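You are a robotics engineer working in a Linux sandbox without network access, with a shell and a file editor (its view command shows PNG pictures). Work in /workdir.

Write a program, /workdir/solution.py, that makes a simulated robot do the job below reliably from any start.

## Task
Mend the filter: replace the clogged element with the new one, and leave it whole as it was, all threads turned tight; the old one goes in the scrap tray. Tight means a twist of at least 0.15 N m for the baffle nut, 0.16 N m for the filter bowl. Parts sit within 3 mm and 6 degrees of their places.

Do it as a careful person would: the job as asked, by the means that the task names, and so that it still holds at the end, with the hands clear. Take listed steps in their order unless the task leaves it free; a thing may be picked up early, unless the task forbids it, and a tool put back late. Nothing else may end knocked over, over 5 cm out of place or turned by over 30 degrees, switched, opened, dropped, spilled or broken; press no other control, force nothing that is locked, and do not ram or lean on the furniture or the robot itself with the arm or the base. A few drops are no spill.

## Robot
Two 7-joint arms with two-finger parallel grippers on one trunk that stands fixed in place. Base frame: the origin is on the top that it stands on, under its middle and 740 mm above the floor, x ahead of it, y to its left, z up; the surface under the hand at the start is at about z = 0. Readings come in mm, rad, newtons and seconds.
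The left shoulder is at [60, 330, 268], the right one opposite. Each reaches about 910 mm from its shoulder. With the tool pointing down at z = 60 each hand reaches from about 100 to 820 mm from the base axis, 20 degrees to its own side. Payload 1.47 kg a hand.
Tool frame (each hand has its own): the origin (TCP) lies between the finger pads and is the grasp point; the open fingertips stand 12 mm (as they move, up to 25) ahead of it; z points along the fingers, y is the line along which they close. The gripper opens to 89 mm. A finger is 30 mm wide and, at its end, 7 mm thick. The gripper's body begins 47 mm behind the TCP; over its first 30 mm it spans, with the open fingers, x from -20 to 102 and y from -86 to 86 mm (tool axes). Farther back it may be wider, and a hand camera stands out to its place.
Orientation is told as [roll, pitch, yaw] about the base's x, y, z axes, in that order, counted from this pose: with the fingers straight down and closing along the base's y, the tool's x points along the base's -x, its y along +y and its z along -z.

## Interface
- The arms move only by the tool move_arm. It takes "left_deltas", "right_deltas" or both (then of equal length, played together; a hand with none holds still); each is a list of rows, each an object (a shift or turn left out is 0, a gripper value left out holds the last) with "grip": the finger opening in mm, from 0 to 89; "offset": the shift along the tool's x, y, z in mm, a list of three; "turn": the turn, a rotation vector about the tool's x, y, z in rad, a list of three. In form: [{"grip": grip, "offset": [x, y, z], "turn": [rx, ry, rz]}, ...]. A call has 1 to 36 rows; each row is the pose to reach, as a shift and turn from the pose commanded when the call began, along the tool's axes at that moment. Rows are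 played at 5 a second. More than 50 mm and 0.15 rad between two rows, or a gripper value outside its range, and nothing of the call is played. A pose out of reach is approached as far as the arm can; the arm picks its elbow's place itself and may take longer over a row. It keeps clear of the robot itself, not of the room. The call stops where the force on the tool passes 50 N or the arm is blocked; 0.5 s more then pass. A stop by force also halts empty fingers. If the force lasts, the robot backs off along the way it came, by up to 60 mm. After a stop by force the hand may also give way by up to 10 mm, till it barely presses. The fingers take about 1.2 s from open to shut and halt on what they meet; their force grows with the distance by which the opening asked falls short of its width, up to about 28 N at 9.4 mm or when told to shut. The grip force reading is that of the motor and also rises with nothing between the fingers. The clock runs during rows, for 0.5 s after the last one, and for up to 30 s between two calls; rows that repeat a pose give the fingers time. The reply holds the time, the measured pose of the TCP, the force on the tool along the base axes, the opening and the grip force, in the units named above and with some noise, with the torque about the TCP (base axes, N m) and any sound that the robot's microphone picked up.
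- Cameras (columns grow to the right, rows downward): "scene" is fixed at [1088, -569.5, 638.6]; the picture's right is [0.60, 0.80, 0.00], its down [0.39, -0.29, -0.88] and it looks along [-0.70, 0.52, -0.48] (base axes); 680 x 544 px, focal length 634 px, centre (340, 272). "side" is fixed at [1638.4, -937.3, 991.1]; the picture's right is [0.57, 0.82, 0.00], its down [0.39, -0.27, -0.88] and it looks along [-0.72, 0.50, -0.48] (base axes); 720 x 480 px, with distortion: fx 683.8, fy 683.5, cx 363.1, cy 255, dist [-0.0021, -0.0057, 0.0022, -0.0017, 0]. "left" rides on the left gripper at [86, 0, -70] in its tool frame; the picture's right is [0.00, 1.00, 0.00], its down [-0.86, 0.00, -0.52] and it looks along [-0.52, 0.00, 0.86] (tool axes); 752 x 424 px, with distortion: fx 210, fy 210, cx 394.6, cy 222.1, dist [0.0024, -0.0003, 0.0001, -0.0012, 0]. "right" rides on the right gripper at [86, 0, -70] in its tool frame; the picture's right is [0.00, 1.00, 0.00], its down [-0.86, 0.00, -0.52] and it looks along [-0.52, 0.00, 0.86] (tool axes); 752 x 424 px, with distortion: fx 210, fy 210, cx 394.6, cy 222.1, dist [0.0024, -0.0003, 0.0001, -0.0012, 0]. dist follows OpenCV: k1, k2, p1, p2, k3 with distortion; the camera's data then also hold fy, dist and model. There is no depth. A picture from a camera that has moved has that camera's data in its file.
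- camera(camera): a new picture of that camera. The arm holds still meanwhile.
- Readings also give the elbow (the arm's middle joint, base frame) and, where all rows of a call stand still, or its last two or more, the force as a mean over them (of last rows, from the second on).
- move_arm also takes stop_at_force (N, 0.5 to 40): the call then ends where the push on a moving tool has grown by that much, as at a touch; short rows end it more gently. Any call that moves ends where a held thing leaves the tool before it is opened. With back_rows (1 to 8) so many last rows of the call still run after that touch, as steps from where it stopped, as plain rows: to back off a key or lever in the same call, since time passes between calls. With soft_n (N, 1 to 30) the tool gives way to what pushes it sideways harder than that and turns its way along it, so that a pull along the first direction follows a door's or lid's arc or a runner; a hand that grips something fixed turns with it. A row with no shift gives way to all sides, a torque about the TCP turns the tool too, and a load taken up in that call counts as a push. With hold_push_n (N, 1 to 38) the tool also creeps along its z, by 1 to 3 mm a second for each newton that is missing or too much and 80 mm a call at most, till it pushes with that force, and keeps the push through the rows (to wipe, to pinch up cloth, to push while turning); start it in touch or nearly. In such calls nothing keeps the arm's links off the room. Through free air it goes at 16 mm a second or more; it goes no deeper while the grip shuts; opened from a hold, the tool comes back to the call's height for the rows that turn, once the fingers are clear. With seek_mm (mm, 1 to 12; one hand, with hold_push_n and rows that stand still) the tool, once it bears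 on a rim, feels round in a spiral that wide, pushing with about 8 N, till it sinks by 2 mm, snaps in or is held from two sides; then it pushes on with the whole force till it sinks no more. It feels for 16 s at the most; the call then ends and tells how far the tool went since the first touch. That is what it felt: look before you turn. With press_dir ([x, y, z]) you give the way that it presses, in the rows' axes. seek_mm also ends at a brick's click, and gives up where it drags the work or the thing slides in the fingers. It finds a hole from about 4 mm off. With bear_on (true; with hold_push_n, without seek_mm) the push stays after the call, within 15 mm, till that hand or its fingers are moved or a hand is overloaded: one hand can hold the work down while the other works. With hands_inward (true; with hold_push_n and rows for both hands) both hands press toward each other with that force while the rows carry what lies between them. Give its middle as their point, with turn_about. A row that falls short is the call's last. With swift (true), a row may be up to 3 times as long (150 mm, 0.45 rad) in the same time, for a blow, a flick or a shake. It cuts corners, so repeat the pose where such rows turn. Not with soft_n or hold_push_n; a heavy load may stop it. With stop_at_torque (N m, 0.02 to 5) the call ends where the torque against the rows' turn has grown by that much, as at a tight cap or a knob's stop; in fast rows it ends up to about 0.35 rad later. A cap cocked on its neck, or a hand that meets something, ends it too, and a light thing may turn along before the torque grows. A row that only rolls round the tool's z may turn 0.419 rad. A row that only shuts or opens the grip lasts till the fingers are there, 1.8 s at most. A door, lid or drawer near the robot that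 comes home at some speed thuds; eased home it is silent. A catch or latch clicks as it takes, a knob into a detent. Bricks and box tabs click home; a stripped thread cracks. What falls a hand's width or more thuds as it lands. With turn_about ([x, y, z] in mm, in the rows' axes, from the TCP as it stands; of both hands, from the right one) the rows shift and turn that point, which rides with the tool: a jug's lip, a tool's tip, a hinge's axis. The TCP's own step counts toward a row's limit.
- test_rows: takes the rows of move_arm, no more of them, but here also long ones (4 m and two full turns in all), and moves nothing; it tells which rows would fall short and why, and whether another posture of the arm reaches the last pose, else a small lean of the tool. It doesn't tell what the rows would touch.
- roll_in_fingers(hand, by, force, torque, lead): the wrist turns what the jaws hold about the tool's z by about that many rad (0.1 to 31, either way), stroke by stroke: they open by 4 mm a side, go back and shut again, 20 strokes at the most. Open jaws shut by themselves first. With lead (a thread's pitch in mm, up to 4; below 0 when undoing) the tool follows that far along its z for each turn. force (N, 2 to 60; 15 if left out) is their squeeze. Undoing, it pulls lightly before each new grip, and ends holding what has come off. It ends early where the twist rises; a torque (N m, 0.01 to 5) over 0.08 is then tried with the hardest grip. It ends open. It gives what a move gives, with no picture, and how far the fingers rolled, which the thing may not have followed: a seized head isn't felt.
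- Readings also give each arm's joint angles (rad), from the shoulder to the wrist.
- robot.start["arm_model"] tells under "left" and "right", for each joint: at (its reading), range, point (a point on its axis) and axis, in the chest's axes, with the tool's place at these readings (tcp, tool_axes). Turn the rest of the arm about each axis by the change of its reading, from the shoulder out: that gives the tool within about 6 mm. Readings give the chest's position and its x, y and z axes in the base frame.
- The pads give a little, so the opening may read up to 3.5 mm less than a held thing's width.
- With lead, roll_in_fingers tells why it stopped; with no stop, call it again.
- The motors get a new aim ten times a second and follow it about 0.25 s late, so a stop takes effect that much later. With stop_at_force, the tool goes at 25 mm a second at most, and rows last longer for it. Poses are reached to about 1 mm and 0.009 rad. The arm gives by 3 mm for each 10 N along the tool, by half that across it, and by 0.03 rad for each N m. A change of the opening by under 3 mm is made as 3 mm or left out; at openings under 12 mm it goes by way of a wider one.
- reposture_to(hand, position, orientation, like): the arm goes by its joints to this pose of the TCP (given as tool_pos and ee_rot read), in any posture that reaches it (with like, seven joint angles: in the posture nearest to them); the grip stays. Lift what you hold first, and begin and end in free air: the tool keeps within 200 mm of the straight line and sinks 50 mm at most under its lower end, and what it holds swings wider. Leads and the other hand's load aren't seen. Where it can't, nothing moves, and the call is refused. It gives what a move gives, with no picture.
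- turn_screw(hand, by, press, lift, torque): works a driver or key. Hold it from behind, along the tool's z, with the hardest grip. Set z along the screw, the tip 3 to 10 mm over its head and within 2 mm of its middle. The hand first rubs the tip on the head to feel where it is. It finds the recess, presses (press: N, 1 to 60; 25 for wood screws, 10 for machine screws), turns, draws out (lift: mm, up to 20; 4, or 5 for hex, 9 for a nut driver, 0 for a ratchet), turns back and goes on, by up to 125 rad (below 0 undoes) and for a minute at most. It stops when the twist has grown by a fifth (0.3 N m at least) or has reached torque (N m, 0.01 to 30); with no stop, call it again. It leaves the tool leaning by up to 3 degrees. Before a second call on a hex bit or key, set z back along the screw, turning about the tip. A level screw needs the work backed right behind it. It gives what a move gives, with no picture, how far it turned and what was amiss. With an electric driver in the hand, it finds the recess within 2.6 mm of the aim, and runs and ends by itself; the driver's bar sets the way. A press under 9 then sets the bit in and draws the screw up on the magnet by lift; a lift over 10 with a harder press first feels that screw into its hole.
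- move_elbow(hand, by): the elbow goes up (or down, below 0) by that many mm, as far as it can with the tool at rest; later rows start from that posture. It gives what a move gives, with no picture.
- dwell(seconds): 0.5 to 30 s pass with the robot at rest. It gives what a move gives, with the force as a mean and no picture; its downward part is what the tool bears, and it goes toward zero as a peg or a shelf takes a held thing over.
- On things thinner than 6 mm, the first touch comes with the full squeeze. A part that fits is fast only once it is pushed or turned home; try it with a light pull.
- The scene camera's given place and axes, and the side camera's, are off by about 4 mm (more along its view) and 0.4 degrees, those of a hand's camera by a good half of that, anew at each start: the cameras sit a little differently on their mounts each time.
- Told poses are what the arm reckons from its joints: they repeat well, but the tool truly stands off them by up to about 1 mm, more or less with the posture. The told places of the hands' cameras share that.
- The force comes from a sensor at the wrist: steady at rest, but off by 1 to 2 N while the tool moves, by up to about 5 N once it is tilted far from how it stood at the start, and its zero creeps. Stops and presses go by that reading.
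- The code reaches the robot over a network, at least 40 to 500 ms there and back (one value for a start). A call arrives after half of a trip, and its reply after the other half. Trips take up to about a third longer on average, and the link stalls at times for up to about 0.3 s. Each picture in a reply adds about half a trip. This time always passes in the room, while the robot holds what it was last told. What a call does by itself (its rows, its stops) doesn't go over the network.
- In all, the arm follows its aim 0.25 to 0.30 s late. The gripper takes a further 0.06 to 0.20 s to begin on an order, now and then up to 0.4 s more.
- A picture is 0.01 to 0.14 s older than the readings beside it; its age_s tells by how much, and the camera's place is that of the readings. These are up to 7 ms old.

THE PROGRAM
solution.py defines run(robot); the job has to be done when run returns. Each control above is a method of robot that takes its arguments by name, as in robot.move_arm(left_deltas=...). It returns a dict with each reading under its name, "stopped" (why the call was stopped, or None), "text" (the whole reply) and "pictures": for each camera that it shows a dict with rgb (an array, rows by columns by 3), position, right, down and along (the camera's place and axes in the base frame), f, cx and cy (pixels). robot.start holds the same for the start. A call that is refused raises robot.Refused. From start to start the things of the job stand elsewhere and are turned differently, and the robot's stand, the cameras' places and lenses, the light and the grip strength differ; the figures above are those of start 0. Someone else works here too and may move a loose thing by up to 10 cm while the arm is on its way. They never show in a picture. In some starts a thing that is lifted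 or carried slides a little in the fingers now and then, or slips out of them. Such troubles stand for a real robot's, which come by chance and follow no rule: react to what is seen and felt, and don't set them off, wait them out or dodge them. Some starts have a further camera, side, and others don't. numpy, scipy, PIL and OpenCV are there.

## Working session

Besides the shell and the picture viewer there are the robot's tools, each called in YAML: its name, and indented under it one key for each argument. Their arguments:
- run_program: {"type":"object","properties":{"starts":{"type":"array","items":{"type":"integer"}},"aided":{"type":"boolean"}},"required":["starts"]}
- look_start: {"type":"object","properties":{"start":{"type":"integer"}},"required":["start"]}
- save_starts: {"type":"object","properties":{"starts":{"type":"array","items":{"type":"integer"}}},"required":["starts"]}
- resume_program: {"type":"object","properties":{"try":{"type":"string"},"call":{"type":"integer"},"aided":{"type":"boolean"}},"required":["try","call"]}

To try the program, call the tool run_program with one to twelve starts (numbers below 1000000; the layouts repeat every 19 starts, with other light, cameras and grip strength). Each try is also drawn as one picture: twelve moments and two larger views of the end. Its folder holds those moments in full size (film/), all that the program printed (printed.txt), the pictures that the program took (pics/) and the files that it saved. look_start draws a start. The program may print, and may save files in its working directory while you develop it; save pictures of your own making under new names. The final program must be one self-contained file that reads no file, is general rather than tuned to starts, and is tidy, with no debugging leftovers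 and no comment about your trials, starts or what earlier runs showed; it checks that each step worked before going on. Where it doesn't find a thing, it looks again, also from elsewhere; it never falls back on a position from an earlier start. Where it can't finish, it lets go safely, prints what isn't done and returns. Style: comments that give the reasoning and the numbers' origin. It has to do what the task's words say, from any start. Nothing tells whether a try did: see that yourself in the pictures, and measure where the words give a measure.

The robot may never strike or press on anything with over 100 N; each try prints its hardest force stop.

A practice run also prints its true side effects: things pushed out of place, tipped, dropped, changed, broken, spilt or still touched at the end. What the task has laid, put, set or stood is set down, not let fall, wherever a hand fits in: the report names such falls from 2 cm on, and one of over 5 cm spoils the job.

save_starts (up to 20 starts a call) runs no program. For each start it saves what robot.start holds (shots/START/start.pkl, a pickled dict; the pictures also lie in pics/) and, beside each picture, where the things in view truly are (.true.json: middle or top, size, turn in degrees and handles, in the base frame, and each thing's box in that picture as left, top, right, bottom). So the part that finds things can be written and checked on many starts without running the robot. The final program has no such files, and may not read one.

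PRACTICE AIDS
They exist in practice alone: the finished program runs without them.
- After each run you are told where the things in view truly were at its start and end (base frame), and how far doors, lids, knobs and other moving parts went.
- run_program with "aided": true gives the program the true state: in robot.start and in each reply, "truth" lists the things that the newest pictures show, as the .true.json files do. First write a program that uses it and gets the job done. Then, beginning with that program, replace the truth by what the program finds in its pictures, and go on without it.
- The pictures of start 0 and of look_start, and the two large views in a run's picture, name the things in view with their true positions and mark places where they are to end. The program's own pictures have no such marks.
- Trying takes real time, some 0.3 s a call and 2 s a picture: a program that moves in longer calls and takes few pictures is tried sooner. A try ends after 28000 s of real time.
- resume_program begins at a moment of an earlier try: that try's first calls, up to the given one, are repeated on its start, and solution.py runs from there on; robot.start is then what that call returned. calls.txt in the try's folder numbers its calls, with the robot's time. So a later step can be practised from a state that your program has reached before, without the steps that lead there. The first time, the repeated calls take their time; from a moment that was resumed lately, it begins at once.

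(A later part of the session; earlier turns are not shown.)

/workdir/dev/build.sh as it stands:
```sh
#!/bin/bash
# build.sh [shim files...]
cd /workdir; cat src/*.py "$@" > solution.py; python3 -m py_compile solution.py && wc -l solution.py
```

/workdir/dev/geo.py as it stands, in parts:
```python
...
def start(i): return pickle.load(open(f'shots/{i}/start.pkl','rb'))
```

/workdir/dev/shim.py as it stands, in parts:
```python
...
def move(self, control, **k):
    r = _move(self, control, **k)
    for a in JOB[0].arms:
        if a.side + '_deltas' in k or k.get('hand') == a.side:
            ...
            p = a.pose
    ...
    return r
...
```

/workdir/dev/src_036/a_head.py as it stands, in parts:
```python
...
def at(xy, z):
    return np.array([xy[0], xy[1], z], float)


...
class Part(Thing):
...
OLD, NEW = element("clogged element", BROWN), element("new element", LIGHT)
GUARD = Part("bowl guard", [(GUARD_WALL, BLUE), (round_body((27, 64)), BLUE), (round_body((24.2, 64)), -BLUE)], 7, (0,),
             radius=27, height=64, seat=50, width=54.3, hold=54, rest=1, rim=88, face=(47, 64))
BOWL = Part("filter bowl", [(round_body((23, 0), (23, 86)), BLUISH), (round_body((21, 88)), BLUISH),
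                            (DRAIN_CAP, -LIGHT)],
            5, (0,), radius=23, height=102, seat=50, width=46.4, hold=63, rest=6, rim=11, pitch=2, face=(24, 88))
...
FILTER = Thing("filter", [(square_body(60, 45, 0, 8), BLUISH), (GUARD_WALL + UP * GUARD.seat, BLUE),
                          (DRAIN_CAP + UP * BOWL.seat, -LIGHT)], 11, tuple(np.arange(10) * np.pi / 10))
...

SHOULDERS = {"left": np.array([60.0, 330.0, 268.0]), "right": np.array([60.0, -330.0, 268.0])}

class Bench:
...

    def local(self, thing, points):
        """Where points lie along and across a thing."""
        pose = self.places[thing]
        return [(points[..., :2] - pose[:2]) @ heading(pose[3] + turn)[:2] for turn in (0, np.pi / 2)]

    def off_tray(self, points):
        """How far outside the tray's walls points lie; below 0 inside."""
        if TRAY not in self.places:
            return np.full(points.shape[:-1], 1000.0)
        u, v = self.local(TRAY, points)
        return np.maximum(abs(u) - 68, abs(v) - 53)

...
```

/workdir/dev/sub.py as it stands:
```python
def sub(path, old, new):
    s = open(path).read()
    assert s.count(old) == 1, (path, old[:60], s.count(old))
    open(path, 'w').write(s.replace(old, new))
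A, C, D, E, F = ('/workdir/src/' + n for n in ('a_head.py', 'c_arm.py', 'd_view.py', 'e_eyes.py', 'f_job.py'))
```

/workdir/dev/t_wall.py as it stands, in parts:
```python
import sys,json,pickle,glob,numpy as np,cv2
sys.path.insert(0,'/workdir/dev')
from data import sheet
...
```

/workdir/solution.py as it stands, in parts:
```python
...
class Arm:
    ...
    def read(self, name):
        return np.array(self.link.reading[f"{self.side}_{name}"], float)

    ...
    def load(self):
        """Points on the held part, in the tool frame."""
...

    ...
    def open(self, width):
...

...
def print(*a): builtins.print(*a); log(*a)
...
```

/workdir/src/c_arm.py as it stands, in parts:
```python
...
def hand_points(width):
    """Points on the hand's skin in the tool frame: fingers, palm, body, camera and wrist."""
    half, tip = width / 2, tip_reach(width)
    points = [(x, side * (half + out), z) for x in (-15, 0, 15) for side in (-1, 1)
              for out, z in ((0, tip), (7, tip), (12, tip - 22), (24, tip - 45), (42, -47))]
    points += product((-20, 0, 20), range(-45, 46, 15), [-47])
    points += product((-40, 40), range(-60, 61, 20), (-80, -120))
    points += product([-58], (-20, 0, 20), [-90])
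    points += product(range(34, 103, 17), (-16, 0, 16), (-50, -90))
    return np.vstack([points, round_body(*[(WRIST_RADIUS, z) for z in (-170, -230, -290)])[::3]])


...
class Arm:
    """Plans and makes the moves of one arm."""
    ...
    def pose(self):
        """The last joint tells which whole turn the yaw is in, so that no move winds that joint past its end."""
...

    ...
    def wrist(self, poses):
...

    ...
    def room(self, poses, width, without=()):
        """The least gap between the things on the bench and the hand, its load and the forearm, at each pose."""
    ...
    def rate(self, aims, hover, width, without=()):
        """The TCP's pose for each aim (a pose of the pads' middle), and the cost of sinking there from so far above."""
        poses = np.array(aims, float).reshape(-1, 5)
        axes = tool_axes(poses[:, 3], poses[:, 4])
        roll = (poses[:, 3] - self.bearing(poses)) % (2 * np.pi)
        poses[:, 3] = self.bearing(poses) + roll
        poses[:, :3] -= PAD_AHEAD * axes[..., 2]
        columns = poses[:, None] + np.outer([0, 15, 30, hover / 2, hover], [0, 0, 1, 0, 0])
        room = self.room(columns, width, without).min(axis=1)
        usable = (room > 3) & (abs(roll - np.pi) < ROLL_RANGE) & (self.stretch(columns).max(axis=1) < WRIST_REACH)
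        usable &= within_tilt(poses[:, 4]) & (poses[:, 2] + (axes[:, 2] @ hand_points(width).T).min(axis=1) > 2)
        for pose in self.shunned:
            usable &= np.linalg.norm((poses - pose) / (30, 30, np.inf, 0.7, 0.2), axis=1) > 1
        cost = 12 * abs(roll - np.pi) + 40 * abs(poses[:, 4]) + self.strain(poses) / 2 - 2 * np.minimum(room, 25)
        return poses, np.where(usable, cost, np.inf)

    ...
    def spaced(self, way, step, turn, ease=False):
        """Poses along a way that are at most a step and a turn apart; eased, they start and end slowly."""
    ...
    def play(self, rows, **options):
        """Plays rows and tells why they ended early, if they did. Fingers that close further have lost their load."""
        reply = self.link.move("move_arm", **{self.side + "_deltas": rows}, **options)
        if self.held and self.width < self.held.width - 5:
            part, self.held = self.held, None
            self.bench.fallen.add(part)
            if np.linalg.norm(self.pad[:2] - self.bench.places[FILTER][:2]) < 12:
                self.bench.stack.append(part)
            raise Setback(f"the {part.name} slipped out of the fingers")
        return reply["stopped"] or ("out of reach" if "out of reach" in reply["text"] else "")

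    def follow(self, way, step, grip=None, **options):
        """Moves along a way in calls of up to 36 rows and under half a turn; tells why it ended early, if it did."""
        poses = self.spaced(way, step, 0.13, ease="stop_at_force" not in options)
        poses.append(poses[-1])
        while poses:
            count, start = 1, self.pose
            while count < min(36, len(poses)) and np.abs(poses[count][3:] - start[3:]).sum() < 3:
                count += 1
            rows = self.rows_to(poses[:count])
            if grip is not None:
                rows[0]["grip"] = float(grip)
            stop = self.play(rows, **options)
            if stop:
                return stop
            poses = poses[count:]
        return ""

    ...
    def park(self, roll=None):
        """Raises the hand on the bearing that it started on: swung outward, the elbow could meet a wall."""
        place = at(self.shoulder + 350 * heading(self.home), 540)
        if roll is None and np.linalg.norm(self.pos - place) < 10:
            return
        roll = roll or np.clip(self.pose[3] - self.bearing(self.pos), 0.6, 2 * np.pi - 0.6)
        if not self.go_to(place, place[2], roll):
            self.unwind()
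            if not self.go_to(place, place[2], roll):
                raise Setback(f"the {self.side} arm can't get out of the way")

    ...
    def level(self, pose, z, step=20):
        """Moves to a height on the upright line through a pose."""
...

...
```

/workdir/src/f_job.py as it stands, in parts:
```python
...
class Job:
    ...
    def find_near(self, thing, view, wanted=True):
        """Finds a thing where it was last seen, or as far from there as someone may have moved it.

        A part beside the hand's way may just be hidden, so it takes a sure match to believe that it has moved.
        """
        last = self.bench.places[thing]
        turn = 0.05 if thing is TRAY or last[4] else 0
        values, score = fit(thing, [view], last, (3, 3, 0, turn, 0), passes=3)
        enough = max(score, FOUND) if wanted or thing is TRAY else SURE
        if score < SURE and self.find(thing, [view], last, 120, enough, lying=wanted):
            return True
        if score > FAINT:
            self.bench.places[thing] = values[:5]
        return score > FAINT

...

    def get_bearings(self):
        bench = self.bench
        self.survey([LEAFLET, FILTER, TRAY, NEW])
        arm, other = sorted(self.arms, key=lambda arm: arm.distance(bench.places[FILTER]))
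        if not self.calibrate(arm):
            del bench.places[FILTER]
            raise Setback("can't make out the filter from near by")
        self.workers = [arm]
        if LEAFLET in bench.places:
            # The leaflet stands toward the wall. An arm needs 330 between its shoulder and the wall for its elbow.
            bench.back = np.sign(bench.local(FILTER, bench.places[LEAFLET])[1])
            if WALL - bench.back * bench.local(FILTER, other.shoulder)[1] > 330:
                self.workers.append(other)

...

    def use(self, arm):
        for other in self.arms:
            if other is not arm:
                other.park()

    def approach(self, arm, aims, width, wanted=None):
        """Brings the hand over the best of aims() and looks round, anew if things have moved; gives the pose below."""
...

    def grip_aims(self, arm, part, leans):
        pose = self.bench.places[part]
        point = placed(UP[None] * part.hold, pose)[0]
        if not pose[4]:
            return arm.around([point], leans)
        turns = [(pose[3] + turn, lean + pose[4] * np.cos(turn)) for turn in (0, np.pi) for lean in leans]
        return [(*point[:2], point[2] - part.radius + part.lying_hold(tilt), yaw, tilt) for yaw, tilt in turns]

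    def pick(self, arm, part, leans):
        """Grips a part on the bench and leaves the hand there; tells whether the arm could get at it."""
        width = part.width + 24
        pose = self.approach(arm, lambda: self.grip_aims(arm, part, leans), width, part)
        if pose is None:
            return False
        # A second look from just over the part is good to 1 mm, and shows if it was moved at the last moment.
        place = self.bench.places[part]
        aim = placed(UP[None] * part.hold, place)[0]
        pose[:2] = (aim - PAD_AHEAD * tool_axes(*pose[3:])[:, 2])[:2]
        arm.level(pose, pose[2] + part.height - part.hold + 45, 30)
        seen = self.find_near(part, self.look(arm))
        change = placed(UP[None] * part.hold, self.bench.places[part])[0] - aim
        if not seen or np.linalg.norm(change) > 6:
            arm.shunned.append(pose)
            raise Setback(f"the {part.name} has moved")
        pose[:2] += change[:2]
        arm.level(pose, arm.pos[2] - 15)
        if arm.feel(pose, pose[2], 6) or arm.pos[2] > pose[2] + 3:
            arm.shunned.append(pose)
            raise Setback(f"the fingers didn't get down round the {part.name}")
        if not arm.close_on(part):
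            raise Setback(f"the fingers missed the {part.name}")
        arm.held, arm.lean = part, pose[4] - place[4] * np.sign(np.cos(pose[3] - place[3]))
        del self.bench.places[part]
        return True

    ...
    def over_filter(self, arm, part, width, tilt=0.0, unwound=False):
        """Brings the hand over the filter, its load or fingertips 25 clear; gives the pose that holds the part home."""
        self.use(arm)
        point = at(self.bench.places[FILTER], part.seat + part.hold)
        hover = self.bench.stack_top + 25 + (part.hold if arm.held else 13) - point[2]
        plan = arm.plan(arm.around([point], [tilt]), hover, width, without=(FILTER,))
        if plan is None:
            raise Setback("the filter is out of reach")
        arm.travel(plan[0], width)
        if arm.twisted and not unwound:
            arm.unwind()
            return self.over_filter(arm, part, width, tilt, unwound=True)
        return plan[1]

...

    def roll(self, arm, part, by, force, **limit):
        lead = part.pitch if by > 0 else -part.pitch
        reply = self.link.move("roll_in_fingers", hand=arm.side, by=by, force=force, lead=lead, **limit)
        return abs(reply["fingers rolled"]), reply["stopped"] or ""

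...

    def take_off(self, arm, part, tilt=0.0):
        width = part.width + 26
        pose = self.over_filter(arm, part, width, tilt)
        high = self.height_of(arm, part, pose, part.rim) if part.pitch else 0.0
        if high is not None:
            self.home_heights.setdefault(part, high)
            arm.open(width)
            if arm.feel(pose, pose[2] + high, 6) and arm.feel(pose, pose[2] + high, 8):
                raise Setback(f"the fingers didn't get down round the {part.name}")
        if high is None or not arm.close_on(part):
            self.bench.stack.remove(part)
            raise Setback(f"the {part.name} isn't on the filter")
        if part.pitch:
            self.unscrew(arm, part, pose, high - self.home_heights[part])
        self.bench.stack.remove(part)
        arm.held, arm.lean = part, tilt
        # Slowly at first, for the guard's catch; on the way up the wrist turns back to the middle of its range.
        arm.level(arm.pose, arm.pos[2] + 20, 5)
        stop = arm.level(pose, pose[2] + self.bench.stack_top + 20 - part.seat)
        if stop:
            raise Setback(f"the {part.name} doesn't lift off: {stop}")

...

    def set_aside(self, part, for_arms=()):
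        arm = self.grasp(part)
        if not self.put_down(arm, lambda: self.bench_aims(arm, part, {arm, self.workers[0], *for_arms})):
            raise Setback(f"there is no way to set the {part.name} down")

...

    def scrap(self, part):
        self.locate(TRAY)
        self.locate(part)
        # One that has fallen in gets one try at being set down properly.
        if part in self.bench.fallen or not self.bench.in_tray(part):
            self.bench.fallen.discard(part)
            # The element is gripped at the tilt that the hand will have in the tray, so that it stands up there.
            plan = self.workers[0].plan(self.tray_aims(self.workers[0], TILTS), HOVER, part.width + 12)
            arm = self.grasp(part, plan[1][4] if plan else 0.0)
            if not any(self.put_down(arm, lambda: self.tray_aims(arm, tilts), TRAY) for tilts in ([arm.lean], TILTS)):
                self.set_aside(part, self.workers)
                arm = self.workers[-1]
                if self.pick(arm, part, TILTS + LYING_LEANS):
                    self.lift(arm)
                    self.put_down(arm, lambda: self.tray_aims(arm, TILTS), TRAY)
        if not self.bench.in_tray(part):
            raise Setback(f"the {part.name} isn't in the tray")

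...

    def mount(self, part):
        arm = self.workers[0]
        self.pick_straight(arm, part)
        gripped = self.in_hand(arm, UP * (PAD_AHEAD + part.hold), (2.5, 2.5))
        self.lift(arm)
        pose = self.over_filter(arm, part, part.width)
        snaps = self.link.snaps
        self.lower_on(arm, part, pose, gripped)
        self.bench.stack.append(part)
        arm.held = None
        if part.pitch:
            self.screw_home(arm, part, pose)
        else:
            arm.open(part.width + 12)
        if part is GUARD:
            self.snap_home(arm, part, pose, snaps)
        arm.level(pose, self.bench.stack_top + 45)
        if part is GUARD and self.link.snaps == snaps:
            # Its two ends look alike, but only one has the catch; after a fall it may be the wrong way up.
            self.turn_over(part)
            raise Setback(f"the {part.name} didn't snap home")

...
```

```bash
cd /workdir && cat > /tmp/e.py <<'EOF'
import sys; sys.path.insert(0,'/workdir/dev')
from sub import *
sub(F, '''        """Brings the hand over the filter, its load or fingertips 25 clear; gives the pose that holds the part home."""
        self.use(arm)
        point = at(self.bench.places[FILTER], part.seat + part.hold)
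        hover = self.bench.stack_top + 25 + (part.hold if arm.held else 13) - point[2]
''', '''        """Brings the hand over the filter; gives the pose that holds the part home."""
        self.use(arm)
        point = at(self.bench.places[FILTER], part.seat + part.hold)
        # Empty fingertips stay 25 over the stack.
        hover = self.bench.lift_off(part) if arm.held else self.bench.stack_top + 25 + 13 - point[2]
''')
sub(F, '''        stop = arm.level(pose, pose[2] + self.bench.stack_top + 20 - part.seat)
''', '''        stop = arm.level(pose, pose[2] + self.bench.lift_off(part))
''')
sub(A, '''    def local(self, thing, points):
''', '''    def lift_off(self, part):
        """How far over its seat a held part clears the stack, even if it has slid down in the fingers."""
        return self.stack_top + part.give + 5 - part.seat

    def local(self, thing, points):
''')
EOF
python3 /tmp/e.py; cat > dev/slides.py <<'EOF'


# forced slides: the guard is gripped 14 mm lower than the program thinks (as if it slid up), the bowl 24 higher (slid down)
_close = Arm.close_on
def close_on(self, part):
    import sys
    who = sys._getframe(1).f_code.co_name
    shift = {GUARD: -16, BOWL: 22, NEW: -7, OLD: 6}.get(part, 0)
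    if shift and (who == 'pick' or who == 'take_off' and not part.pitch):
        p = self.pose
        self.level(p, p[2] + shift, 5)
    return _close(self, part)
Arm.close_on = close_on
_in_hand = Job.in_hand
def in_hand(self, arm, guess, spread):
    if len(spread) == 2: return np.array(guess, float)
    return _in_hand(self, arm, guess, spread)
Job.in_hand = in_hand
EOF
dev/build.sh dev/shim.py dev/slides.py
```

```text
1415 solution.py
```

run_program:
  starts: [342,343,344,348]
  aided: true

```text
start 342: the program ran to its end; ended at 1006 s after 225 calls; force stops 0; side effects: none; picture: runs/038_start342/film.png
truly, at the start (base frame, mm): new element middle [647.0, -44.0, 17.0], turned 54.0 degrees; baffle nut middle [500.0, -57.0, 103.0], turned 0.0 degrees; filter bowl middle [500.0, -57.0, 101.0], turned 0.0 degrees; bowl guard middle [500.0, -57.0, 82.0], turned 0.0 degrees; clogged element middle [500.0, -57.0, 79.0], turned 0.0 degrees; filter scrap top [199.0, -135.0, 4.0], turned 12.0 degrees; leaflet middle [623.0, 190.0, 133.0], turned -4.0 degrees; scrap tray middle [199.0, -135.0, 15.0], turned 12.0 degrees
truly, at the end (base frame, mm): new element middle [500.0, -58.0, 79.0], turned 61.0 degrees; baffle nut middle [500.0, -57.0, 103.0], turned -16.0 degrees; filter bowl middle [500.0, -57.0, 101.0], turned 13.0 degrees; bowl guard middle [500.0, -57.0, 82.0], turned 1.0 degrees; clogged element middle [200.0, -137.0, 21.0], turned 58.0 degrees; filter scrap top [199.0, -135.0, 4.0], turned 12.0 degrees
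The filter is mended.

start 343: the program ran to its end; ended at 1014 s after 226 calls; force stops 0; side effects: none; picture: runs/038_start343/film.png
truly, at the start (base frame, mm): new element middle [429.0, -139.0, 17.0], turned 120.0 degrees; baffle nut middle [207.0, -76.0, 103.0], turned -45.0 degrees; filter bowl middle [207.0, -76.0, 101.0], turned -45.0 degrees; bowl guard middle [207.0, -76.0, 82.0], turned -45.0 degrees; clogged element middle [207.0, -76.0, 79.0], turned -45.0 degrees; filter scrap top [85.0, 149.0, 4.0], turned -34.0 degrees; leaflet middle [490.0, 75.0, 133.0], turned -60.0 degrees
truly, at the end (base frame, mm): new element middle [207.0, -76.0, 79.0], turned -172.0 degrees; baffle nut middle [207.0, -76.0, 103.0], turned -85.0 degrees; filter bowl middle [207.0, -76.0, 101.0], turned -34.0 degrees; bowl guard middle [207.0, -76.0, 82.0], turned -47.0 degrees; clogged element middle [85.0, 149.0, 21.0], turned -39.0 degrees; filter scrap top [85.0, 149.0, 4.0], turned -34.0 degrees
Setback: the clogged element slipped out of the fingers.
The filter is mended.

start 344: the program ran to its end; ended at 976 s after 209 calls; force stops 0; side effects: none; picture: runs/038_start344/film.png
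truly, at the start (base frame, mm): new element middle [496.0, 158.0, 17.0], turned -33.0 degrees; baffle nut middle [600.0, 57.0, 103.0], turned -180.0 degrees; filter bowl middle [600.0, 57.0, 101.0], turned 180.0 degrees; bowl guard middle [600.0, 57.0, 82.0], turned 180.0 degrees; clogged element middle [600.0, 57.0, 79.0], turned -180.0 degrees; filter scrap top [767.0, 48.0, 4.0], turned -174.0 degrees
truly, at the end (base frame, mm): new element middle [600.0, 56.0, 79.0], turned -27.0 degrees; baffle nut middle [600.0, 57.0, 103.0], turned 170.0 degrees; filter bowl middle [600.0, 57.0, 101.0], turned -179.0 degrees; bowl guard middle [600.0, 57.0, 82.0], turned 180.0 degrees; clogged element middle [745.0, 46.0, 21.0], turned -160.0 degrees; filter scrap top [767.0, 48.0, 4.0], turned -174.0 degrees
The filter is mended.

start 348: the program ran to its end; ended at 966 s after 210 calls; force stops 0; side effects: none; picture: runs/038_start348/film.png
truly, at the start (base frame, mm): new element middle [128.0, -91.0, 17.0], turned 119.0 degrees; baffle nut middle [193.0, -150.0, 103.0], turned -90.0 degrees; filter bowl middle [193.0, -150.0, 101.0], turned -90.0 degrees; bowl guard middle [193.0, -150.0, 82.0], turned -90.0 degrees; clogged element middle [193.0, -150.0, 79.0], turned -90.0 degrees; filter scrap top [192.0, 142.0, 4.0], turned -113.0 degrees; leaflet middle [590.0, -84.0, 133.0], turned -80.0 degrees; scrap tray middle [192.0, 142.0, 15.0], turned -113.0 degrees
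truly, at the end (base frame, mm): new element middle [192.0, -150.0, 79.0], turned -170.0 degrees; baffle nut middle [193.0, -150.0, 103.0], turned -101.0 degrees; filter bowl middle [193.0, -150.0, 101.0], turned -77.0 degrees; bowl guard middle [193.0, -150.0, 82.0], turned -90.0 degrees; clogged element middle [203.0, 158.0, 21.0], turned -70.0 degrees; filter scrap top [192.0, 142.0, 4.0], turned -113.0 degrees
The filter is mended.
```

```bash
cd /workdir && for s in 342 343 344 348; do echo == $s; grep -E "SLIDE|-- touch|-- height_of" runs/038_start$s/log.txt | awk '{ if ($1=="SLIDE") print; else printf "%s ", $(NF-2)}' | cut -c1-200; done; grep -E "^-- roll right filter" runs/038_start344/log.txt runs/038_start342/log.txt | cut -c1-140;  grep -E "^-- roll left filter" runs/038_start344/log.txt | cut -c1-140
```

```text
== 342
-10.4 -0.3 -0.3 1.0 -0.3 -0.3 0.3 5.61 -6.8    SLIDE new element [-0.24, 0.27, -6.74] high -6.8
0.0    SLIDE baffle nut [0.15, 0.87, 1.07] high 0.0
-0.4 -0.4 22.3    SLIDE filter bowl [-0.2, 0.85, 22.5] high 22.3
-0.1 -0.1 12.9    SLIDE bowl guard [-0.2, 0.36, 3.17] high -11.3
== 343
-10.5 -0.4 -0.4 0.6 -0.5 -0.5 -0.8 6.4 -7.0    SLIDE new element [-0.17, 0.31, -7.45] high -7.0
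3.2    SLIDE baffle nut [-0.03, 0.57, 0.67] high -0.1
-0.4 -0.4 28.1    SLIDE filter bowl [-0.54, 0.69, 21.77] high 22.7
-0.6 -0.6 40.0    SLIDE bowl guard [-0.01, 0.09, 1.69] high -11.4
== 344
-10.0 0.0 0.0 0.8 0.1 0.1 0.2 5.81 36.7    SLIDE new element [0.23, 0.21, -6.13] high -8.4
0.1    SLIDE baffle nut [-0.16, 0.68, 0.29] high 0.1
0.1 0.1 21.7    SLIDE filter bowl [-0.29, 0.65, 21.91] high 21.7
-0.1 -0.1 35.5    SLIDE bowl guard [-0.21, 0.25, 1.33] high -11.3
== 348
-10.6 -0.2 -0.2 0.1 -0.4 -0.4 -0.3 5.6 11.0    SLIDE new element [-0.41, -0.3, -6.4] high -7.4
-0.6    SLIDE baffle nut [0.11, 0.29, 0.39] high -0.6
-0.3 -0.3 22.2    SLIDE filter bowl [-0.19, 0.18, 22.71] high 22.2
-0.3 -0.3 -7.4    SLIDE bowl guard [-0.42, -0.12, -0.52] high -7.4
runs/038_start342/log.txt:-- roll right filter bowl -16.85 30 -> (12.24,) cpu 0.0
runs/038_start342/log.txt:-- roll right filter bowl -4.61 30 -> (4.61,) cpu 0.0
runs/038_start342/log.txt:-- roll right filter bowl 31 30 -> (18.5,) cpu 0.0
runs/038_start342/log.txt:-- roll right filter bowl 31 30 -> (0.02,the twist at the wrist rose to the torque asked for) cpu 0.0
runs/038_start342/log.txt:-- roll right filter bowl 1 30 -> (0.02,the twist at the wrist rose to the torque asked for) cpu 0.0
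runs/038_start342/log.txt:-- roll right filter bowl 1 30 -> (0.0,the twist at the wrist rose to the torque asked for) cpu 0.0
-- roll left filter bowl -16.85 30 -> (12.76,) cpu 0.0
-- roll left filter bowl -4.09 30 -> (4.08,) cpu 0.0
-- roll left filter bowl 31 30 -> (17.98,the twist at the wrist rose to the torque asked for) cpu 0.0
-- roll left filter bowl 1 30 -> (0.02,the twist at the wrist rose to the torque asked for) cpu 0.0
-- roll left filter bowl 1 30 -> (0.02,the twist at the wrist rose to the torque asked for) cpu 0.0
```

```bash
cd /workdir && dev/build.sh && python3 - <<'EOF'
import ast, collections, re, pickle, glob, numpy as np
src=open('/workdir/solution.py').read(); t=ast.parse(src)
uses=collections.Counter()
for n in ast.walk(t):
    if isinstance(n,ast.Name) and isinstance(n.ctx,ast.Load): uses[n.id]+=1
    if isinstance(n,ast.Attribute) and isinstance(n.ctx,ast.Load): uses[n.attr]+=1
for n in ast.walk(t):
    if isinstance(n,(ast.FunctionDef,ast.ClassDef)) and not uses[n.name] and not n.name.startswith('__'): print('unused def',n.name)
    if isinstance(n,ast.Name) and isinstance(n.ctx,ast.Store) and not uses[n.id] and n.id!='_': print('unused name',n.id)
    if isinstance(n,ast.Attribute) and isinstance(n.ctx,ast.Store) and not uses[n.attr]: print('unused attr',n.attr)
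    if isinstance(n,ast.FunctionDef):
        loads={m.id for m in ast.walk(n) if isinstance(m,ast.Name) and isinstance(m.ctx,ast.Load)}
        for a in n.args.args:
            if a.arg not in loads and a.arg!='self': print('unused arg',n.name,a.arg)
        for m in ast.walk(n):
            if isinstance(m,ast.Name) and isinstance(m.ctx,ast.Store) and m.id not in loads and m.id!='_': print('unused local',n.name,m.id)
    if isinstance(n,(ast.Import,ast.ImportFrom)):
        for a in n.names:
            if not uses[a.asname or a.name]: print('unused import',a.name)
print([i+1 for i,l in enumerate(src.splitlines()) if len(l)>120])
S=[pickle.load(open(f,'rb')) for f in glob.glob('/workdir/shots/*/start.pkl')]
c=np.array([s['chest position'] for s in S]); print(len(S), c.min(0), c.max(0))
EOF
```

```text
1323 solution.py
unused def run
[]
19 [-2.000e-01 -2.000e-01  2.678e+02] [2.000e-01 3.000e-01 2.682e+02]
```

```bash
cd /workdir && cat > /tmp/e.py <<'EOF'
import sys; sys.path.insert(0,'/workdir/dev')
from sub import *
sub(A, '''        """How far outside the tray's walls points lie; below 0 inside."""''', '''        """How far points lie outside the middle of the tray's walls, which are 4 thick; below 0 inside."""''')
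sub(A, '''SHOULDERS = {"left"''', '''# From the robot's description.
SHOULDERS = {"left"''')
sub(C, '''    """Points on the hand's skin in the tool frame: fingers, palm, body, camera and wrist."""''',
 '''    """Points on the hand's skin in the tool frame, from its described size: fingers, palm, body, camera and wrist."""''')
sub(C, '''        cost = 12 * abs(roll - np.pi)''', '''        # The weights prefer an upright hand in the middle of its roll, but give that up for a few mm more room.
        cost = 12 * abs(roll - np.pi)''')
sub(C, '''        if self.held and self.width < self.held.width - 5:
            part, self.held = self.held, None
            self.bench.fallen.add(part)
''', '''        # The pads give by 3.5 at the most.
        if self.held and self.width < self.held.width - 5:
            part, self.held = self.held, None
            self.bench.fallen.add(part)
            # Lost right over the filter, it may well have dropped onto it; the next grip there will tell.
''')
sub(C, '''        poses = self.spaced(way, step, 0.13, ease="stop_at_force" not in options)
''', '''        # Rows may be 0.15 rad apart. The last one is repeated, since the arm follows about a row late.
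        poses = self.spaced(way, step, 0.13, ease="stop_at_force" not in options)
''')
sub(C, '''        """Raises the hand on the bearing that it started on: swung outward, the elbow could meet a wall."""
''', '''        """Raises the hand to where its camera sees the whole bench.

        It keeps to the bearing that it started on: swung outward, the elbow could meet a wall.
        """
''')
sub(C, '''    def close_on(self, part):
''', '''    def close_on(self, part):
        """Shuts the fingers; tells whether they stopped at the part's width."""
''')
sub(F, '''        """Finds a thing where it was last seen, or as far from there as someone may have moved it.
''', '''        """Finds a thing where it was last seen, or within the 100 and a bit that someone may have moved it.
''')
sub(F, '''        width = part.width + 24
        pose = self.approach(arm, lambda: self.grip_aims''', '''        # 12 of play to each side is twice what the part may be off without that counting as a move.
        width = part.width + 24
        pose = self.approach(arm, lambda: self.grip_aims''')
sub(F, '''    def set_aside(self, part, for_arms=()):
''', '''    def set_aside(self, part, for_arms=()):
        """Puts a part on the bench, in easy reach of the working arm and of these."""
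''')
sub(F, '''    def scrap(self, part):
''', '''    def scrap(self, part):
        """Sets a part down in the tray; if that is out of the working arm's reach, the other takes over."""
''')
sub(F, '''    def mount(self, part):
''', '''    def mount(self, part):
        """Takes a part from the bench and puts it home on the filter."""
''')
sub(F, '''    def take_off(self, arm, part, tilt=0.0):
''', '''    def take_off(self, arm, part, tilt=0.0):
        """Pulls or unscrews the uppermost part from the filter and lifts it clear."""
''')
sub(F, '''    def roll(self, arm, part, by, force, **limit):
''', '''    def roll(self, arm, part, by, force, **limit):
        """Turns a part along its thread; gives how far the fingers rolled and why they stopped, if they did."""
''')
sub(F, '''    def get_bearings(self):
''', '''    def get_bearings(self):
        """Finds everything, and gives the job to the arm that is nearer to the filter."""
''')
sub(F, '''    def grip_aims(self, arm, part, leans):
''', '''    def grip_aims(self, arm, part, leans):
        """A standing part can be gripped at any roll, a lying one only across its axis."""
''')
sub(F, '''    def use(self, arm):
''', '''    def use(self, arm):
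        """Only one hand is down at a time, so the arms never meet."""
''')
EOF
python3 /tmp/e.py && cp -r src dev/src_039 && dev/build.sh dev/shim.py && awk 'length>120{print FILENAME": "FNR}' src/*.py
```

```text
1415 solution.py
```

run_program:
  starts: [390,391,392,393,394,395,396,397,398,400,403,405]
  aided: true

```text
start 390: the program ran to its end; ended at 958 s after 203 calls; force stops 0; side effects: none; picture: runs/039_start390/film.png
truly, at the start (base frame, mm): new element middle [378.0, -82.0, 17.0], turned 87.0 degrees; baffle nut middle [243.0, -111.0, 103.0], turned -45.0 degrees; filter bowl middle [243.0, -111.0, 101.0], turned -45.0 degrees; bowl guard middle [243.0, -111.0, 82.0], turned -45.0 degrees; clogged element middle [243.0, -111.0, 79.0], turned -45.0 degrees; filter scrap top [137.0, 87.0, 4.0], turned -84.0 degrees; leaflet middle [586.0, 61.0, 133.0], turned -31.0 degrees; scrap tray middle [137.0, 87.0, 15.0], turned -84.0 degrees
truly, at the end (base frame, mm): new element middle [242.0, -111.0, 79.0], turned 100.0 degrees; baffle nut middle [243.0, -111.0, 103.0], turned -64.0 degrees; filter bowl middle [243.0, -111.0, 101.0], turned -32.0 degrees; bowl guard middle [243.0, -111.0, 82.0], turned -45.0 degrees; clogged element middle [135.0, 86.0, 21.0], turned -70.0 degrees; filter scrap top [137.0, 87.0, 4.0], turned -84.0 degrees
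The filter is mended.

start 391: the program ran to its end; ended at 956 s after 200 calls; force stops 0; side effects: none; picture: runs/039_start391/film.png
truly, at the start (base frame, mm): new element middle [403.0, -256.0, 17.0], turned 147.0 degrees; baffle nut middle [313.0, -182.0, 103.0], turned -45.0 degrees; filter bowl middle [313.0, -182.0, 101.0], turned -45.0 degrees; bowl guard middle [313.0, -182.0, 82.0], turned -45.0 degrees; clogged element middle [313.0, -182.0, 79.0], turned -45.0 degrees; filter scrap top [179.0, -48.0, 4.0], turned -19.0 degrees; leaflet middle [540.0, -8.0, 133.0], turned -48.0 degrees; scrap tray middle [179.0, -48.0, 15.0], turned -19.0 degrees
truly, at the end (base frame, mm): new element middle [313.0, -181.0, 79.0], turned 171.0 degrees; baffle nut middle [313.0, -182.0, 103.0], turned -63.0 degrees; filter bowl middle [313.0, -182.0, 101.0], turned -34.0 degrees; bowl guard middle [313.0, -182.0, 82.0], turned -46.0 degrees; clogged element middle [178.0, -49.0, 21.0], turned -7.0 degrees; filter scrap top [179.0, -48.0, 4.0], turned -19.0 degrees
The filter is mended.

start 392: the program ran to its end; ended at 960 s after 207 calls; force stops 0; side effects: none; picture: runs/039_start392/film.png
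truly, at the start (base frame, mm): new element middle [623.0, -99.0, 17.0], turned -146.0 degrees; baffle nut middle [500.0, -57.0, 103.0], turned 0.0 degrees; filter bowl middle [500.0, -57.0, 101.0], turned 0.0 degrees; bowl guard middle [500.0, -57.0, 82.0], turned 0.0 degrees; filter scrap top [206.0, -23.0, 4.0], turned -13.0 degrees; scrap tray middle [206.0, -23.0, 15.0], turned -13.0 degrees; leaflet middle [582.0, 218.0, 133.0], turned 8.0 degrees
truly, at the end (base frame, mm): new element middle [500.0, -56.0, 79.0], turned -137.0 degrees; baffle nut middle [500.0, -57.0, 103.0], turned -20.0 degrees; filter bowl middle [500.0, -57.0, 101.0], turned 13.0 degrees; bowl guard middle [500.0, -57.0, 82.0], turned 1.0 degrees; clogged element middle [205.0, -24.0, 21.0], turned 32.0 degrees; filter scrap top [206.0, -23.0, 4.0], turned -13.0 degrees
The filter is mended.

start 393: the program ran to its end; ended at 966 s after 215 calls; force stops 0; side effects: none; picture: runs/039_start393/film.png
truly, at the start (base frame, mm): new element middle [457.0, -343.0, 17.0], turned 13.0 degrees; baffle nut middle [207.0, -217.0, 103.0], turned -45.0 degrees; filter bowl middle [207.0, -217.0, 101.0], turned -45.0 degrees; bowl guard middle [207.0, -217.0, 82.0], turned -45.0 degrees; clogged element middle [207.0, -217.0, 79.0], turned -45.0 degrees; filter scrap top [104.0, 102.0, 4.0], turned -67.0 degrees; leaflet middle [511.0, -69.0, 133.0], turned -32.0 degrees
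truly, at the end (base frame, mm): new element middle [208.0, -217.0, 79.0], turned 179.0 degrees; baffle nut middle [207.0, -217.0, 103.0], turned -46.0 degrees; filter bowl middle [207.0, -217.0, 101.0], turned -31.0 degrees; bowl guard middle [207.0, -217.0, 82.0], turned -47.0 degrees; clogged element middle [103.0, 103.0, 21.0], turned -28.0 degrees; filter scrap top [104.0, 102.0, 4.0], turned -67.0 degrees
The filter is mended.

start 394: the program ran to its end; ended at 968 s after 205 calls; force stops 0; side effects: none; picture: runs/039_start394/film.png
truly, at the start (base frame, mm): new element middle [425.0, -104.0, 17.0], turned 89.0 degrees; baffle nut middle [313.0, -182.0, 103.0], turned -45.0 degrees; filter bowl middle [313.0, -182.0, 101.0], turned -45.0 degrees; bowl guard middle [313.0, -182.0, 82.0], turned -45.0 degrees; clogged element middle [313.0, -182.0, 79.0], turned -45.0 degrees; filter scrap top [203.0, -32.0, 4.0], turned -60.0 degrees; leaflet middle [633.0, -49.0, 133.0], turned -43.0 degrees; scrap tray middle [203.0, -32.0, 15.0], turned -60.0 degrees
truly, at the end (base frame, mm): new element middle [313.0, -181.0, 79.0], turned 88.0 degrees; baffle nut middle [313.0, -182.0, 103.0], turned -61.0 degrees; filter bowl middle [313.0, -182.0, 101.0], turned -32.0 degrees; bowl guard middle [313.0, -182.0, 82.0], turned -42.0 degrees; clogged element middle [204.0, -33.0, 21.0], turned -28.0 degrees; filter scrap top [203.0, -32.0, 4.0], turned -60.0 degrees
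The filter is mended.

start 395: the program ran to its end; ended at 973 s after 198 calls; force stops 0; side effects: none; picture: runs/039_start395/film.png
truly, at the start (base frame, mm): new element middle [415.0, 123.0, 17.0], turned -167.0 degrees; baffle nut middle [600.0, 57.0, 103.0], turned -180.0 degrees; filter bowl middle [600.0, 57.0, 101.0], turned 180.0 degrees; bowl guard middle [600.0, 57.0, 82.0], turned 180.0 degrees; clogged element middle [600.0, 57.0, 79.0], turned -180.0 degrees; filter scrap top [865.0, 147.0, 4.0], turned 150.0 degrees; leaflet middle [593.0, -217.0, 133.0], turned 165.0 degrees
truly, at the end (base frame, mm): new element middle [600.0, 56.0, 79.0], turned -164.0 degrees; baffle nut middle [600.0, 57.0, 103.0], turned 176.0 degrees; filter bowl middle [600.0, 57.0, 101.0], turned -168.0 degrees; bowl guard middle [600.0, 57.0, 82.0], turned -180.0 degrees; clogged element middle [850.0, 157.0, 21.0], turned -165.0 degrees; filter scrap top [865.0, 147.0, 4.0], turned 150.0 degrees
The filter is mended.

start 396: the program ran to its end; ended at 932 s after 199 calls; force stops 0; side effects: none; picture: runs/039_start396/film.png
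truly, at the start (base frame, mm): new element middle [657.0, 135.0, 17.0], turned -49.0 degrees; baffle nut middle [600.0, 57.0, 103.0], turned -180.0 degrees; filter bowl middle [600.0, 57.0, 101.0], turned 180.0 degrees; bowl guard middle [600.0, 57.0, 82.0], turned 180.0 degrees; clogged element middle [600.0, 57.0, 79.0], turned -180.0 degrees; filter scrap top [888.0, 127.0, 4.0], turned 147.0 degrees; leaflet middle [698.0, -268.0, 133.0], turned -173.0 degrees
truly, at the end (base frame, mm): new element middle [599.0, 57.0, 79.0], turned 13.0 degrees; baffle nut middle [600.0, 57.0, 103.0], turned 177.0 degrees; filter bowl middle [600.0, 57.0, 101.0], turned -168.0 degrees; bowl guard middle [600.0, 57.0, 82.0], turned 180.0 degrees; clogged element middle [876.0, 135.0, 21.0], turned -166.0 degrees; filter scrap top [888.0, 127.0, 4.0], turned 147.0 degrees
The filter is mended.

start 397: the program ran to its end; ended at 1189 s after 341 calls; force stops 0; side effects: none; picture: runs/039_start397/film.png
truly, at the start (base frame, mm): new element middle [215.0, -222.0, 17.0], turned 127.0 degrees; baffle nut middle [193.0, 50.0, 103.0], turned -90.0 degrees; filter bowl middle [193.0, 50.0, 101.0], turned -90.0 degrees; bowl guard middle [193.0, 50.0, 82.0], turned -90.0 degrees; clogged element middle [193.0, 50.0, 79.0], turned -90.0 degrees; filter scrap top [217.0, 221.0, 4.0], turned -113.0 degrees; leaflet middle [508.0, -39.0, 133.0], turned -89.0 degrees; scrap tray middle [217.0, 221.0, 15.0], turned -113.0 degrees
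truly, at the end (base frame, mm): new element middle [192.0, 50.0, 79.0], turned 136.0 degrees; baffle nut middle [193.0, 50.0, 103.0], turned -119.0 degrees; filter bowl middle [193.0, 50.0, 101.0], turned -79.0 degrees; bowl guard middle [193.0, 50.0, 82.0], turned -39.0 degrees; clogged element middle [218.0, 223.0, 21.0], turned -60.0 degrees; filter scrap top [217.0, 221.0, 4.0], turned -113.0 degrees
Setback: the bowl guard slipped out of the fingers.
Setback: the bowl guard slipped out of the fingers.
Setback: the bowl guard slipped out of the fingers.
The filter is mended.

start 398: the program ran to its end; ended at 981 s after 231 calls; force stops 0; side effects: none; picture: runs/039_start398/film.png
truly, at the start (base frame, mm): new element middle [194.0, -278.0, 17.0], turned -4.0 degrees; baffle nut middle [193.0, -50.0, 103.0], turned -90.0 degrees; filter bowl middle [193.0, -50.0, 101.0], turned -90.0 degrees; bowl guard middle [193.0, -50.0, 82.0], turned -90.0 degrees; clogged element middle [193.0, -50.0, 79.0], turned -90.0 degrees; filter scrap top [284.0, 227.0, 4.0], turned -55.0 degrees; leaflet middle [501.0, -48.0, 133.0], turned -93.0 degrees; scrap tray middle [284.0, 227.0, 15.0], turned -55.0 degrees
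truly, at the end (base frame, mm): new element middle [193.0, -50.0, 79.0], turned 29.0 degrees; baffle nut middle [193.0, -50.0, 103.0], turned -134.0 degrees; filter bowl middle [193.0, -50.0, 101.0], turned -77.0 degrees; bowl guard middle [193.0, -50.0, 82.0], turned -90.0 degrees; clogged element middle [285.0, 228.0, 21.0], turned -94.0 degrees; filter scrap top [284.0, 227.0, 4.0], turned -55.0 degrees
The filter is mended.

start 400: the program ran to its end; ended at 1027 s after 211 calls; force stops 0; side effects: none; picture: runs/039_start400/film.png
truly, at the start (base frame, mm): new element middle [429.0, -139.0, 17.0], turned 120.0 degrees; baffle nut middle [207.0, -76.0, 103.0], turned -45.0 degrees; filter bowl middle [207.0, -76.0, 101.0], turned -45.0 degrees; bowl guard middle [207.0, -76.0, 82.0], turned -45.0 degrees; clogged element middle [207.0, -76.0, 79.0], turned -45.0 degrees; filter scrap top [85.0, 149.0, 4.0], turned -34.0 degrees; leaflet middle [490.0, 75.0, 133.0], turned -60.0 degrees
truly, at the end (base frame, mm): new element middle [208.0, -76.0, 79.0], turned -172.0 degrees; baffle nut middle [207.0, -76.0, 103.0], turned -76.0 degrees; filter bowl middle [207.0, -76.0, 101.0], turned -30.0 degrees; bowl guard middle [207.0, -76.0, 82.0], turned -49.0 degrees; clogged element middle [85.0, 151.0, 21.0], turned -38.0 degrees; filter scrap top [85.0, 149.0, 4.0], turned -34.0 degrees
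The filter is mended.

start 403: the program ran to its end; ended at 981 s after 219 calls; force stops 0; side effects: none; picture: runs/039_start403/film.png
truly, at the start (base frame, mm): new element middle [424.0, -161.0, 17.0], turned 67.0 degrees; baffle nut middle [313.0, -182.0, 103.0], turned -45.0 degrees; filter bowl middle [313.0, -182.0, 101.0], turned -45.0 degrees; bowl guard middle [313.0, -182.0, 82.0], turned -45.0 degrees; clogged element middle [313.0, -182.0, 79.0], turned -45.0 degrees; filter scrap top [154.0, 95.0, 4.0], turned -23.0 degrees; leaflet middle [524.0, 116.0, 133.0], turned -65.0 degrees; scrap tray middle [154.0, 95.0, 15.0], turned -23.0 degrees
truly, at the end (base frame, mm): new element middle [313.0, -181.0, 79.0], turned 66.0 degrees; baffle nut middle [313.0, -182.0, 103.0], turned -73.0 degrees; filter bowl middle [313.0, -182.0, 101.0], turned -32.0 degrees; bowl guard middle [313.0, -182.0, 82.0], turned -42.0 degrees; clogged element middle [153.0, 93.0, 21.0], turned 6.0 degrees; filter scrap top [154.0, 95.0, 4.0], turned -23.0 degrees
Setback: the new element slipped out of the fingers.
The filter is mended.

start 405: the program ran to its end; ended at 941 s after 204 calls; force stops 0; side effects: none; picture: runs/039_start405/film.png
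truly, at the start (base frame, mm): new element middle [128.0, -91.0, 17.0], turned 119.0 degrees; baffle nut middle [193.0, -150.0, 103.0], turned -90.0 degrees; filter bowl middle [193.0, -150.0, 101.0], turned -90.0 degrees; bowl guard middle [193.0, -150.0, 82.0], turned -90.0 degrees; clogged element middle [193.0, -150.0, 79.0], turned -90.0 degrees; filter scrap top [192.0, 142.0, 4.0], turned -113.0 degrees; leaflet middle [590.0, -84.0, 133.0], turned -80.0 degrees; scrap tray middle [192.0, 142.0, 15.0], turned -113.0 degrees
truly, at the end (base frame, mm): new element middle [193.0, -150.0, 79.0], turned -171.0 degrees; baffle nut middle [193.0, -150.0, 103.0], turned -105.0 degrees; filter bowl middle [193.0, -150.0, 101.0], turned -76.0 degrees; bowl guard middle [193.0, -150.0, 82.0], turned -90.0 degrees; clogged element middle [201.0, 160.0, 21.0], turned -70.0 degrees; filter scrap top [192.0, 142.0, 4.0], turned -113.0 degrees
Setback: the baffle nut has moved.
The filter is mended.
```

```bash
cd /workdir && grep -n -B7 -A22 "Setback: the bowl guard slipped" runs/039_start397/log.txt | grep -v -E "shot|review|locate|go_to" | grep -E "Setback|search|w=5[0-9]|w=4[0-9]|w=[0-9]\.|heard|in_hand|pick" | cut -c1-175 | head -60
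```

```text
325-  909.5 l move [194.4, -113.0, 66.4] roll=3.14 t=-0.00 w=54.1 F=[0.3, 0.0, 0.2] J=[1.1, 0.2, -0.1] 
328--- in_hand left [0.0, 0.0, 66.0] (2.5,2.5) -> [0.93, 0.7, 65.99] cpu 0.1
329-  912.9 l move [194.6, -113.6, 186.0] roll=3.14 t=-0.01 w=54.1 F=[0.3, 0.1, -0.2] J=[1.1, 0.2, -0.0] 
331-  915.2 l move [197.8, -14.7, 246.7] roll=3.15 t=0.00 w=18.2 F=[0.4, 0.2, 0.3] J=[1.1, 0.1, 0.0] ['heard: thud', 'stopped in row 7 (left hand): the held thing left the too
332:Setback: the bowl guard slipped out of the fingers.
336-  916.7 l move [198.3, -14.9, 260.5] roll=3.14 t=0.00 w=55.7 F=[0.3, 0.2, 0.1] J=[1.1, 0.1, 0.0] 
339-   search bowl guard 2360 [336.44, -35.58, 0.0, 0.0, 0.0] s=0.58
340-   search bowl guard 32797 [364.62, -21.16, 27.0, 3.56, 1.57] s=0.27
341->> pick left bowl guard _
352-  929.3 l move [337.8, -36.5, 66.4] roll=3.13 t=-0.01 w=54.1 F=[0.3, 0.1, 0.6] J=[0.9, -0.0, -0.0] 
413-  1006.7 l move [235.0, -177.6, 64.3] roll=3.14 t=-0.52 w=54.1 F=[0.3, 0.4, 0.5] J=[1.1, 0.2, -0.1] 
414-  1009.7 l move [235.0, -177.8, 183.9] roll=3.14 t=-0.52 w=54.1 F=[0.5, 0.0, 0.0] J=[1.1, 0.2, -0.1] 
419-  1013.4 l move [204.4, -182.0, 184.8] roll=3.47 t=-0.01 w=9.0 F=[0.4, 0.2, 0.3] J=[1.1, 0.2, -0.1] ['heard: thud', 'stopped in row 13 (left hand): the held thing left the
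420:Setback: the bowl guard slipped out of the fingers.
433-   search bowl guard 2231 [220.41, -287.85, 0.0, 0.0, 0.0] s=0.18
434-   search bowl guard 31409 [252.85, -302.57, 27.0, 2.99, 1.57] s=0.58
435->> pick left bowl guard _
439->> pick left bowl guard _
441->> pick left bowl guard _
485-  1076.2 l move [238.2, -151.7, 37.6] roll=4.38 t=-0.52 w=54.1 F=[0.2, 0.2, 0.4] J=[0.9, 0.1, 0.4] 
486-  1079.2 l move [238.6, -152.1, 157.2] roll=4.38 t=-0.52 w=41.9 F=[0.2, 0.5, 0.0] J=[0.9, 0.2, 0.4] ['stopped in row 11 (left hand): the held thing left the tool; the comm
487:Setback: the bowl guard slipped out of the fingers.
489-  1081.0 l move [238.6, -152.2, 157.2] roll=4.38 t=-0.52 w=55.7 F=[0.2, 0.6, -0.1] J=[0.9, 0.2, 0.4] 
490-  1083.5 l move [238.9, -151.7, 250.1] roll=4.38 t=-0.52 w=55.7 F=[0.3, 0.6, 0.0] J=[0.9, 0.2, 0.4] 
496-   search bowl guard 2382 [284.77, 8.04, 0.0, 0.0, 0.0] s=0.20
497-   search bowl guard 33716 [254.22, -2.96, 27.0, 0.82, 1.57] s=0.53
498->> pick left bowl guard _
502->> pick left bowl guard _
504->> pick left bowl guard _
506->> pick right bowl guard _
```

```bash
cd /workdir && for f in runs/0[2-3]*/printed.txt; do d=$(dirname $f); grep -q "^DROPPED" $d/log.txt 2>/dev/null && extra=forced || extra=nat; if [ $extra = nat ]; then grep -h "slipped out" $f | sed 's/.*the \(.*\) slipped.*/\1/'; fi; done | sort | uniq -c; for f in runs/0[2-3]*/log.txt; do grep -q "^DROPPED" $f || grep -h -B1 "slipped out of the fingers" $f | grep -E "^  [0-9]" | sed -E 's/roll=[0-9.-]+ //; s/F=.*J=\[[^]]*\]//; s/\((left|right) hand\).*//' | cut -c1-110 | sed "s#^#$(dirname $f | cut -c6-) #"; done | head -40
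```

```text
      4 baffle nut
      3 bowl guard
      1 clogged element
      3 new element
020_start51   455.1 r move [456.9, -342.7, 65.3, 4.68, 0.0] w=0.0 F=[0.7, -0.2, 0.0] elb=(r397 rad70 out-30) rel=[ 0.3 -4.
021_start57   715.2 r move [680.3, -98.5, 142.1] t=0.00 w=0.0  ['stopped in row 9 
024_start80   422.4 r move [371.4, -44.9, 149.9] t=0.00 w=0.0  ['heard: thud', 'stopped in row 9 
024_start80   495.1 r move [424.8, -161.4, 133.3] t=0.00 w=0.0  ['stopped in row 8 
026_start108   456.0 r move [188.2, -36.6, 38.6] t=-0.00 w=0.0  ["stopped in row 1 
026_start110   440.4 l move [461.0, 36.1, 38.3] t=0.00 w=0.0  ['stopped in row 7 
038_start343   502.8 r move [207.1, -75.7, 123.7] t=-0.00 w=5.2  ['stopped in row 8 
039_start397   915.2 l move [197.8, -14.7, 246.7] t=0.00 w=18.2  ['heard: thud', 'stopped in row 7 
039_start397   1013.4 l move [204.4, -182.0, 184.8] t=-0.01 w=9.0  ['heard: thud', 'stopped in row 13 
039_start397   1079.2 l move [238.6, -152.1, 157.2] t=-0.52 w=41.9  ['stopped in row 11 
039_start403   525.8 r move [423.6, -160.5, 113.2] t=-0.00 w=0.0  ['stopped in row 7 
```

```bash
cd /workdir && cat > /tmp/e.py <<'EOF'
import sys; sys.path.insert(0,'/workdir/dev')
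from sub import *
sub(A, "width=54.3, hold=54,", "width=54.3, hold=48,")
sub(A, '''GUARD = Part("bowl guard"''', '''# The guard is gripped as deep as leaves 5 between the palm and the bowl's drain cap.
GUARD = Part("bowl guard"''')
EOF
python3 /tmp/e.py && dev/build.sh dev/shim.py
```

```text
1416 solution.py
```

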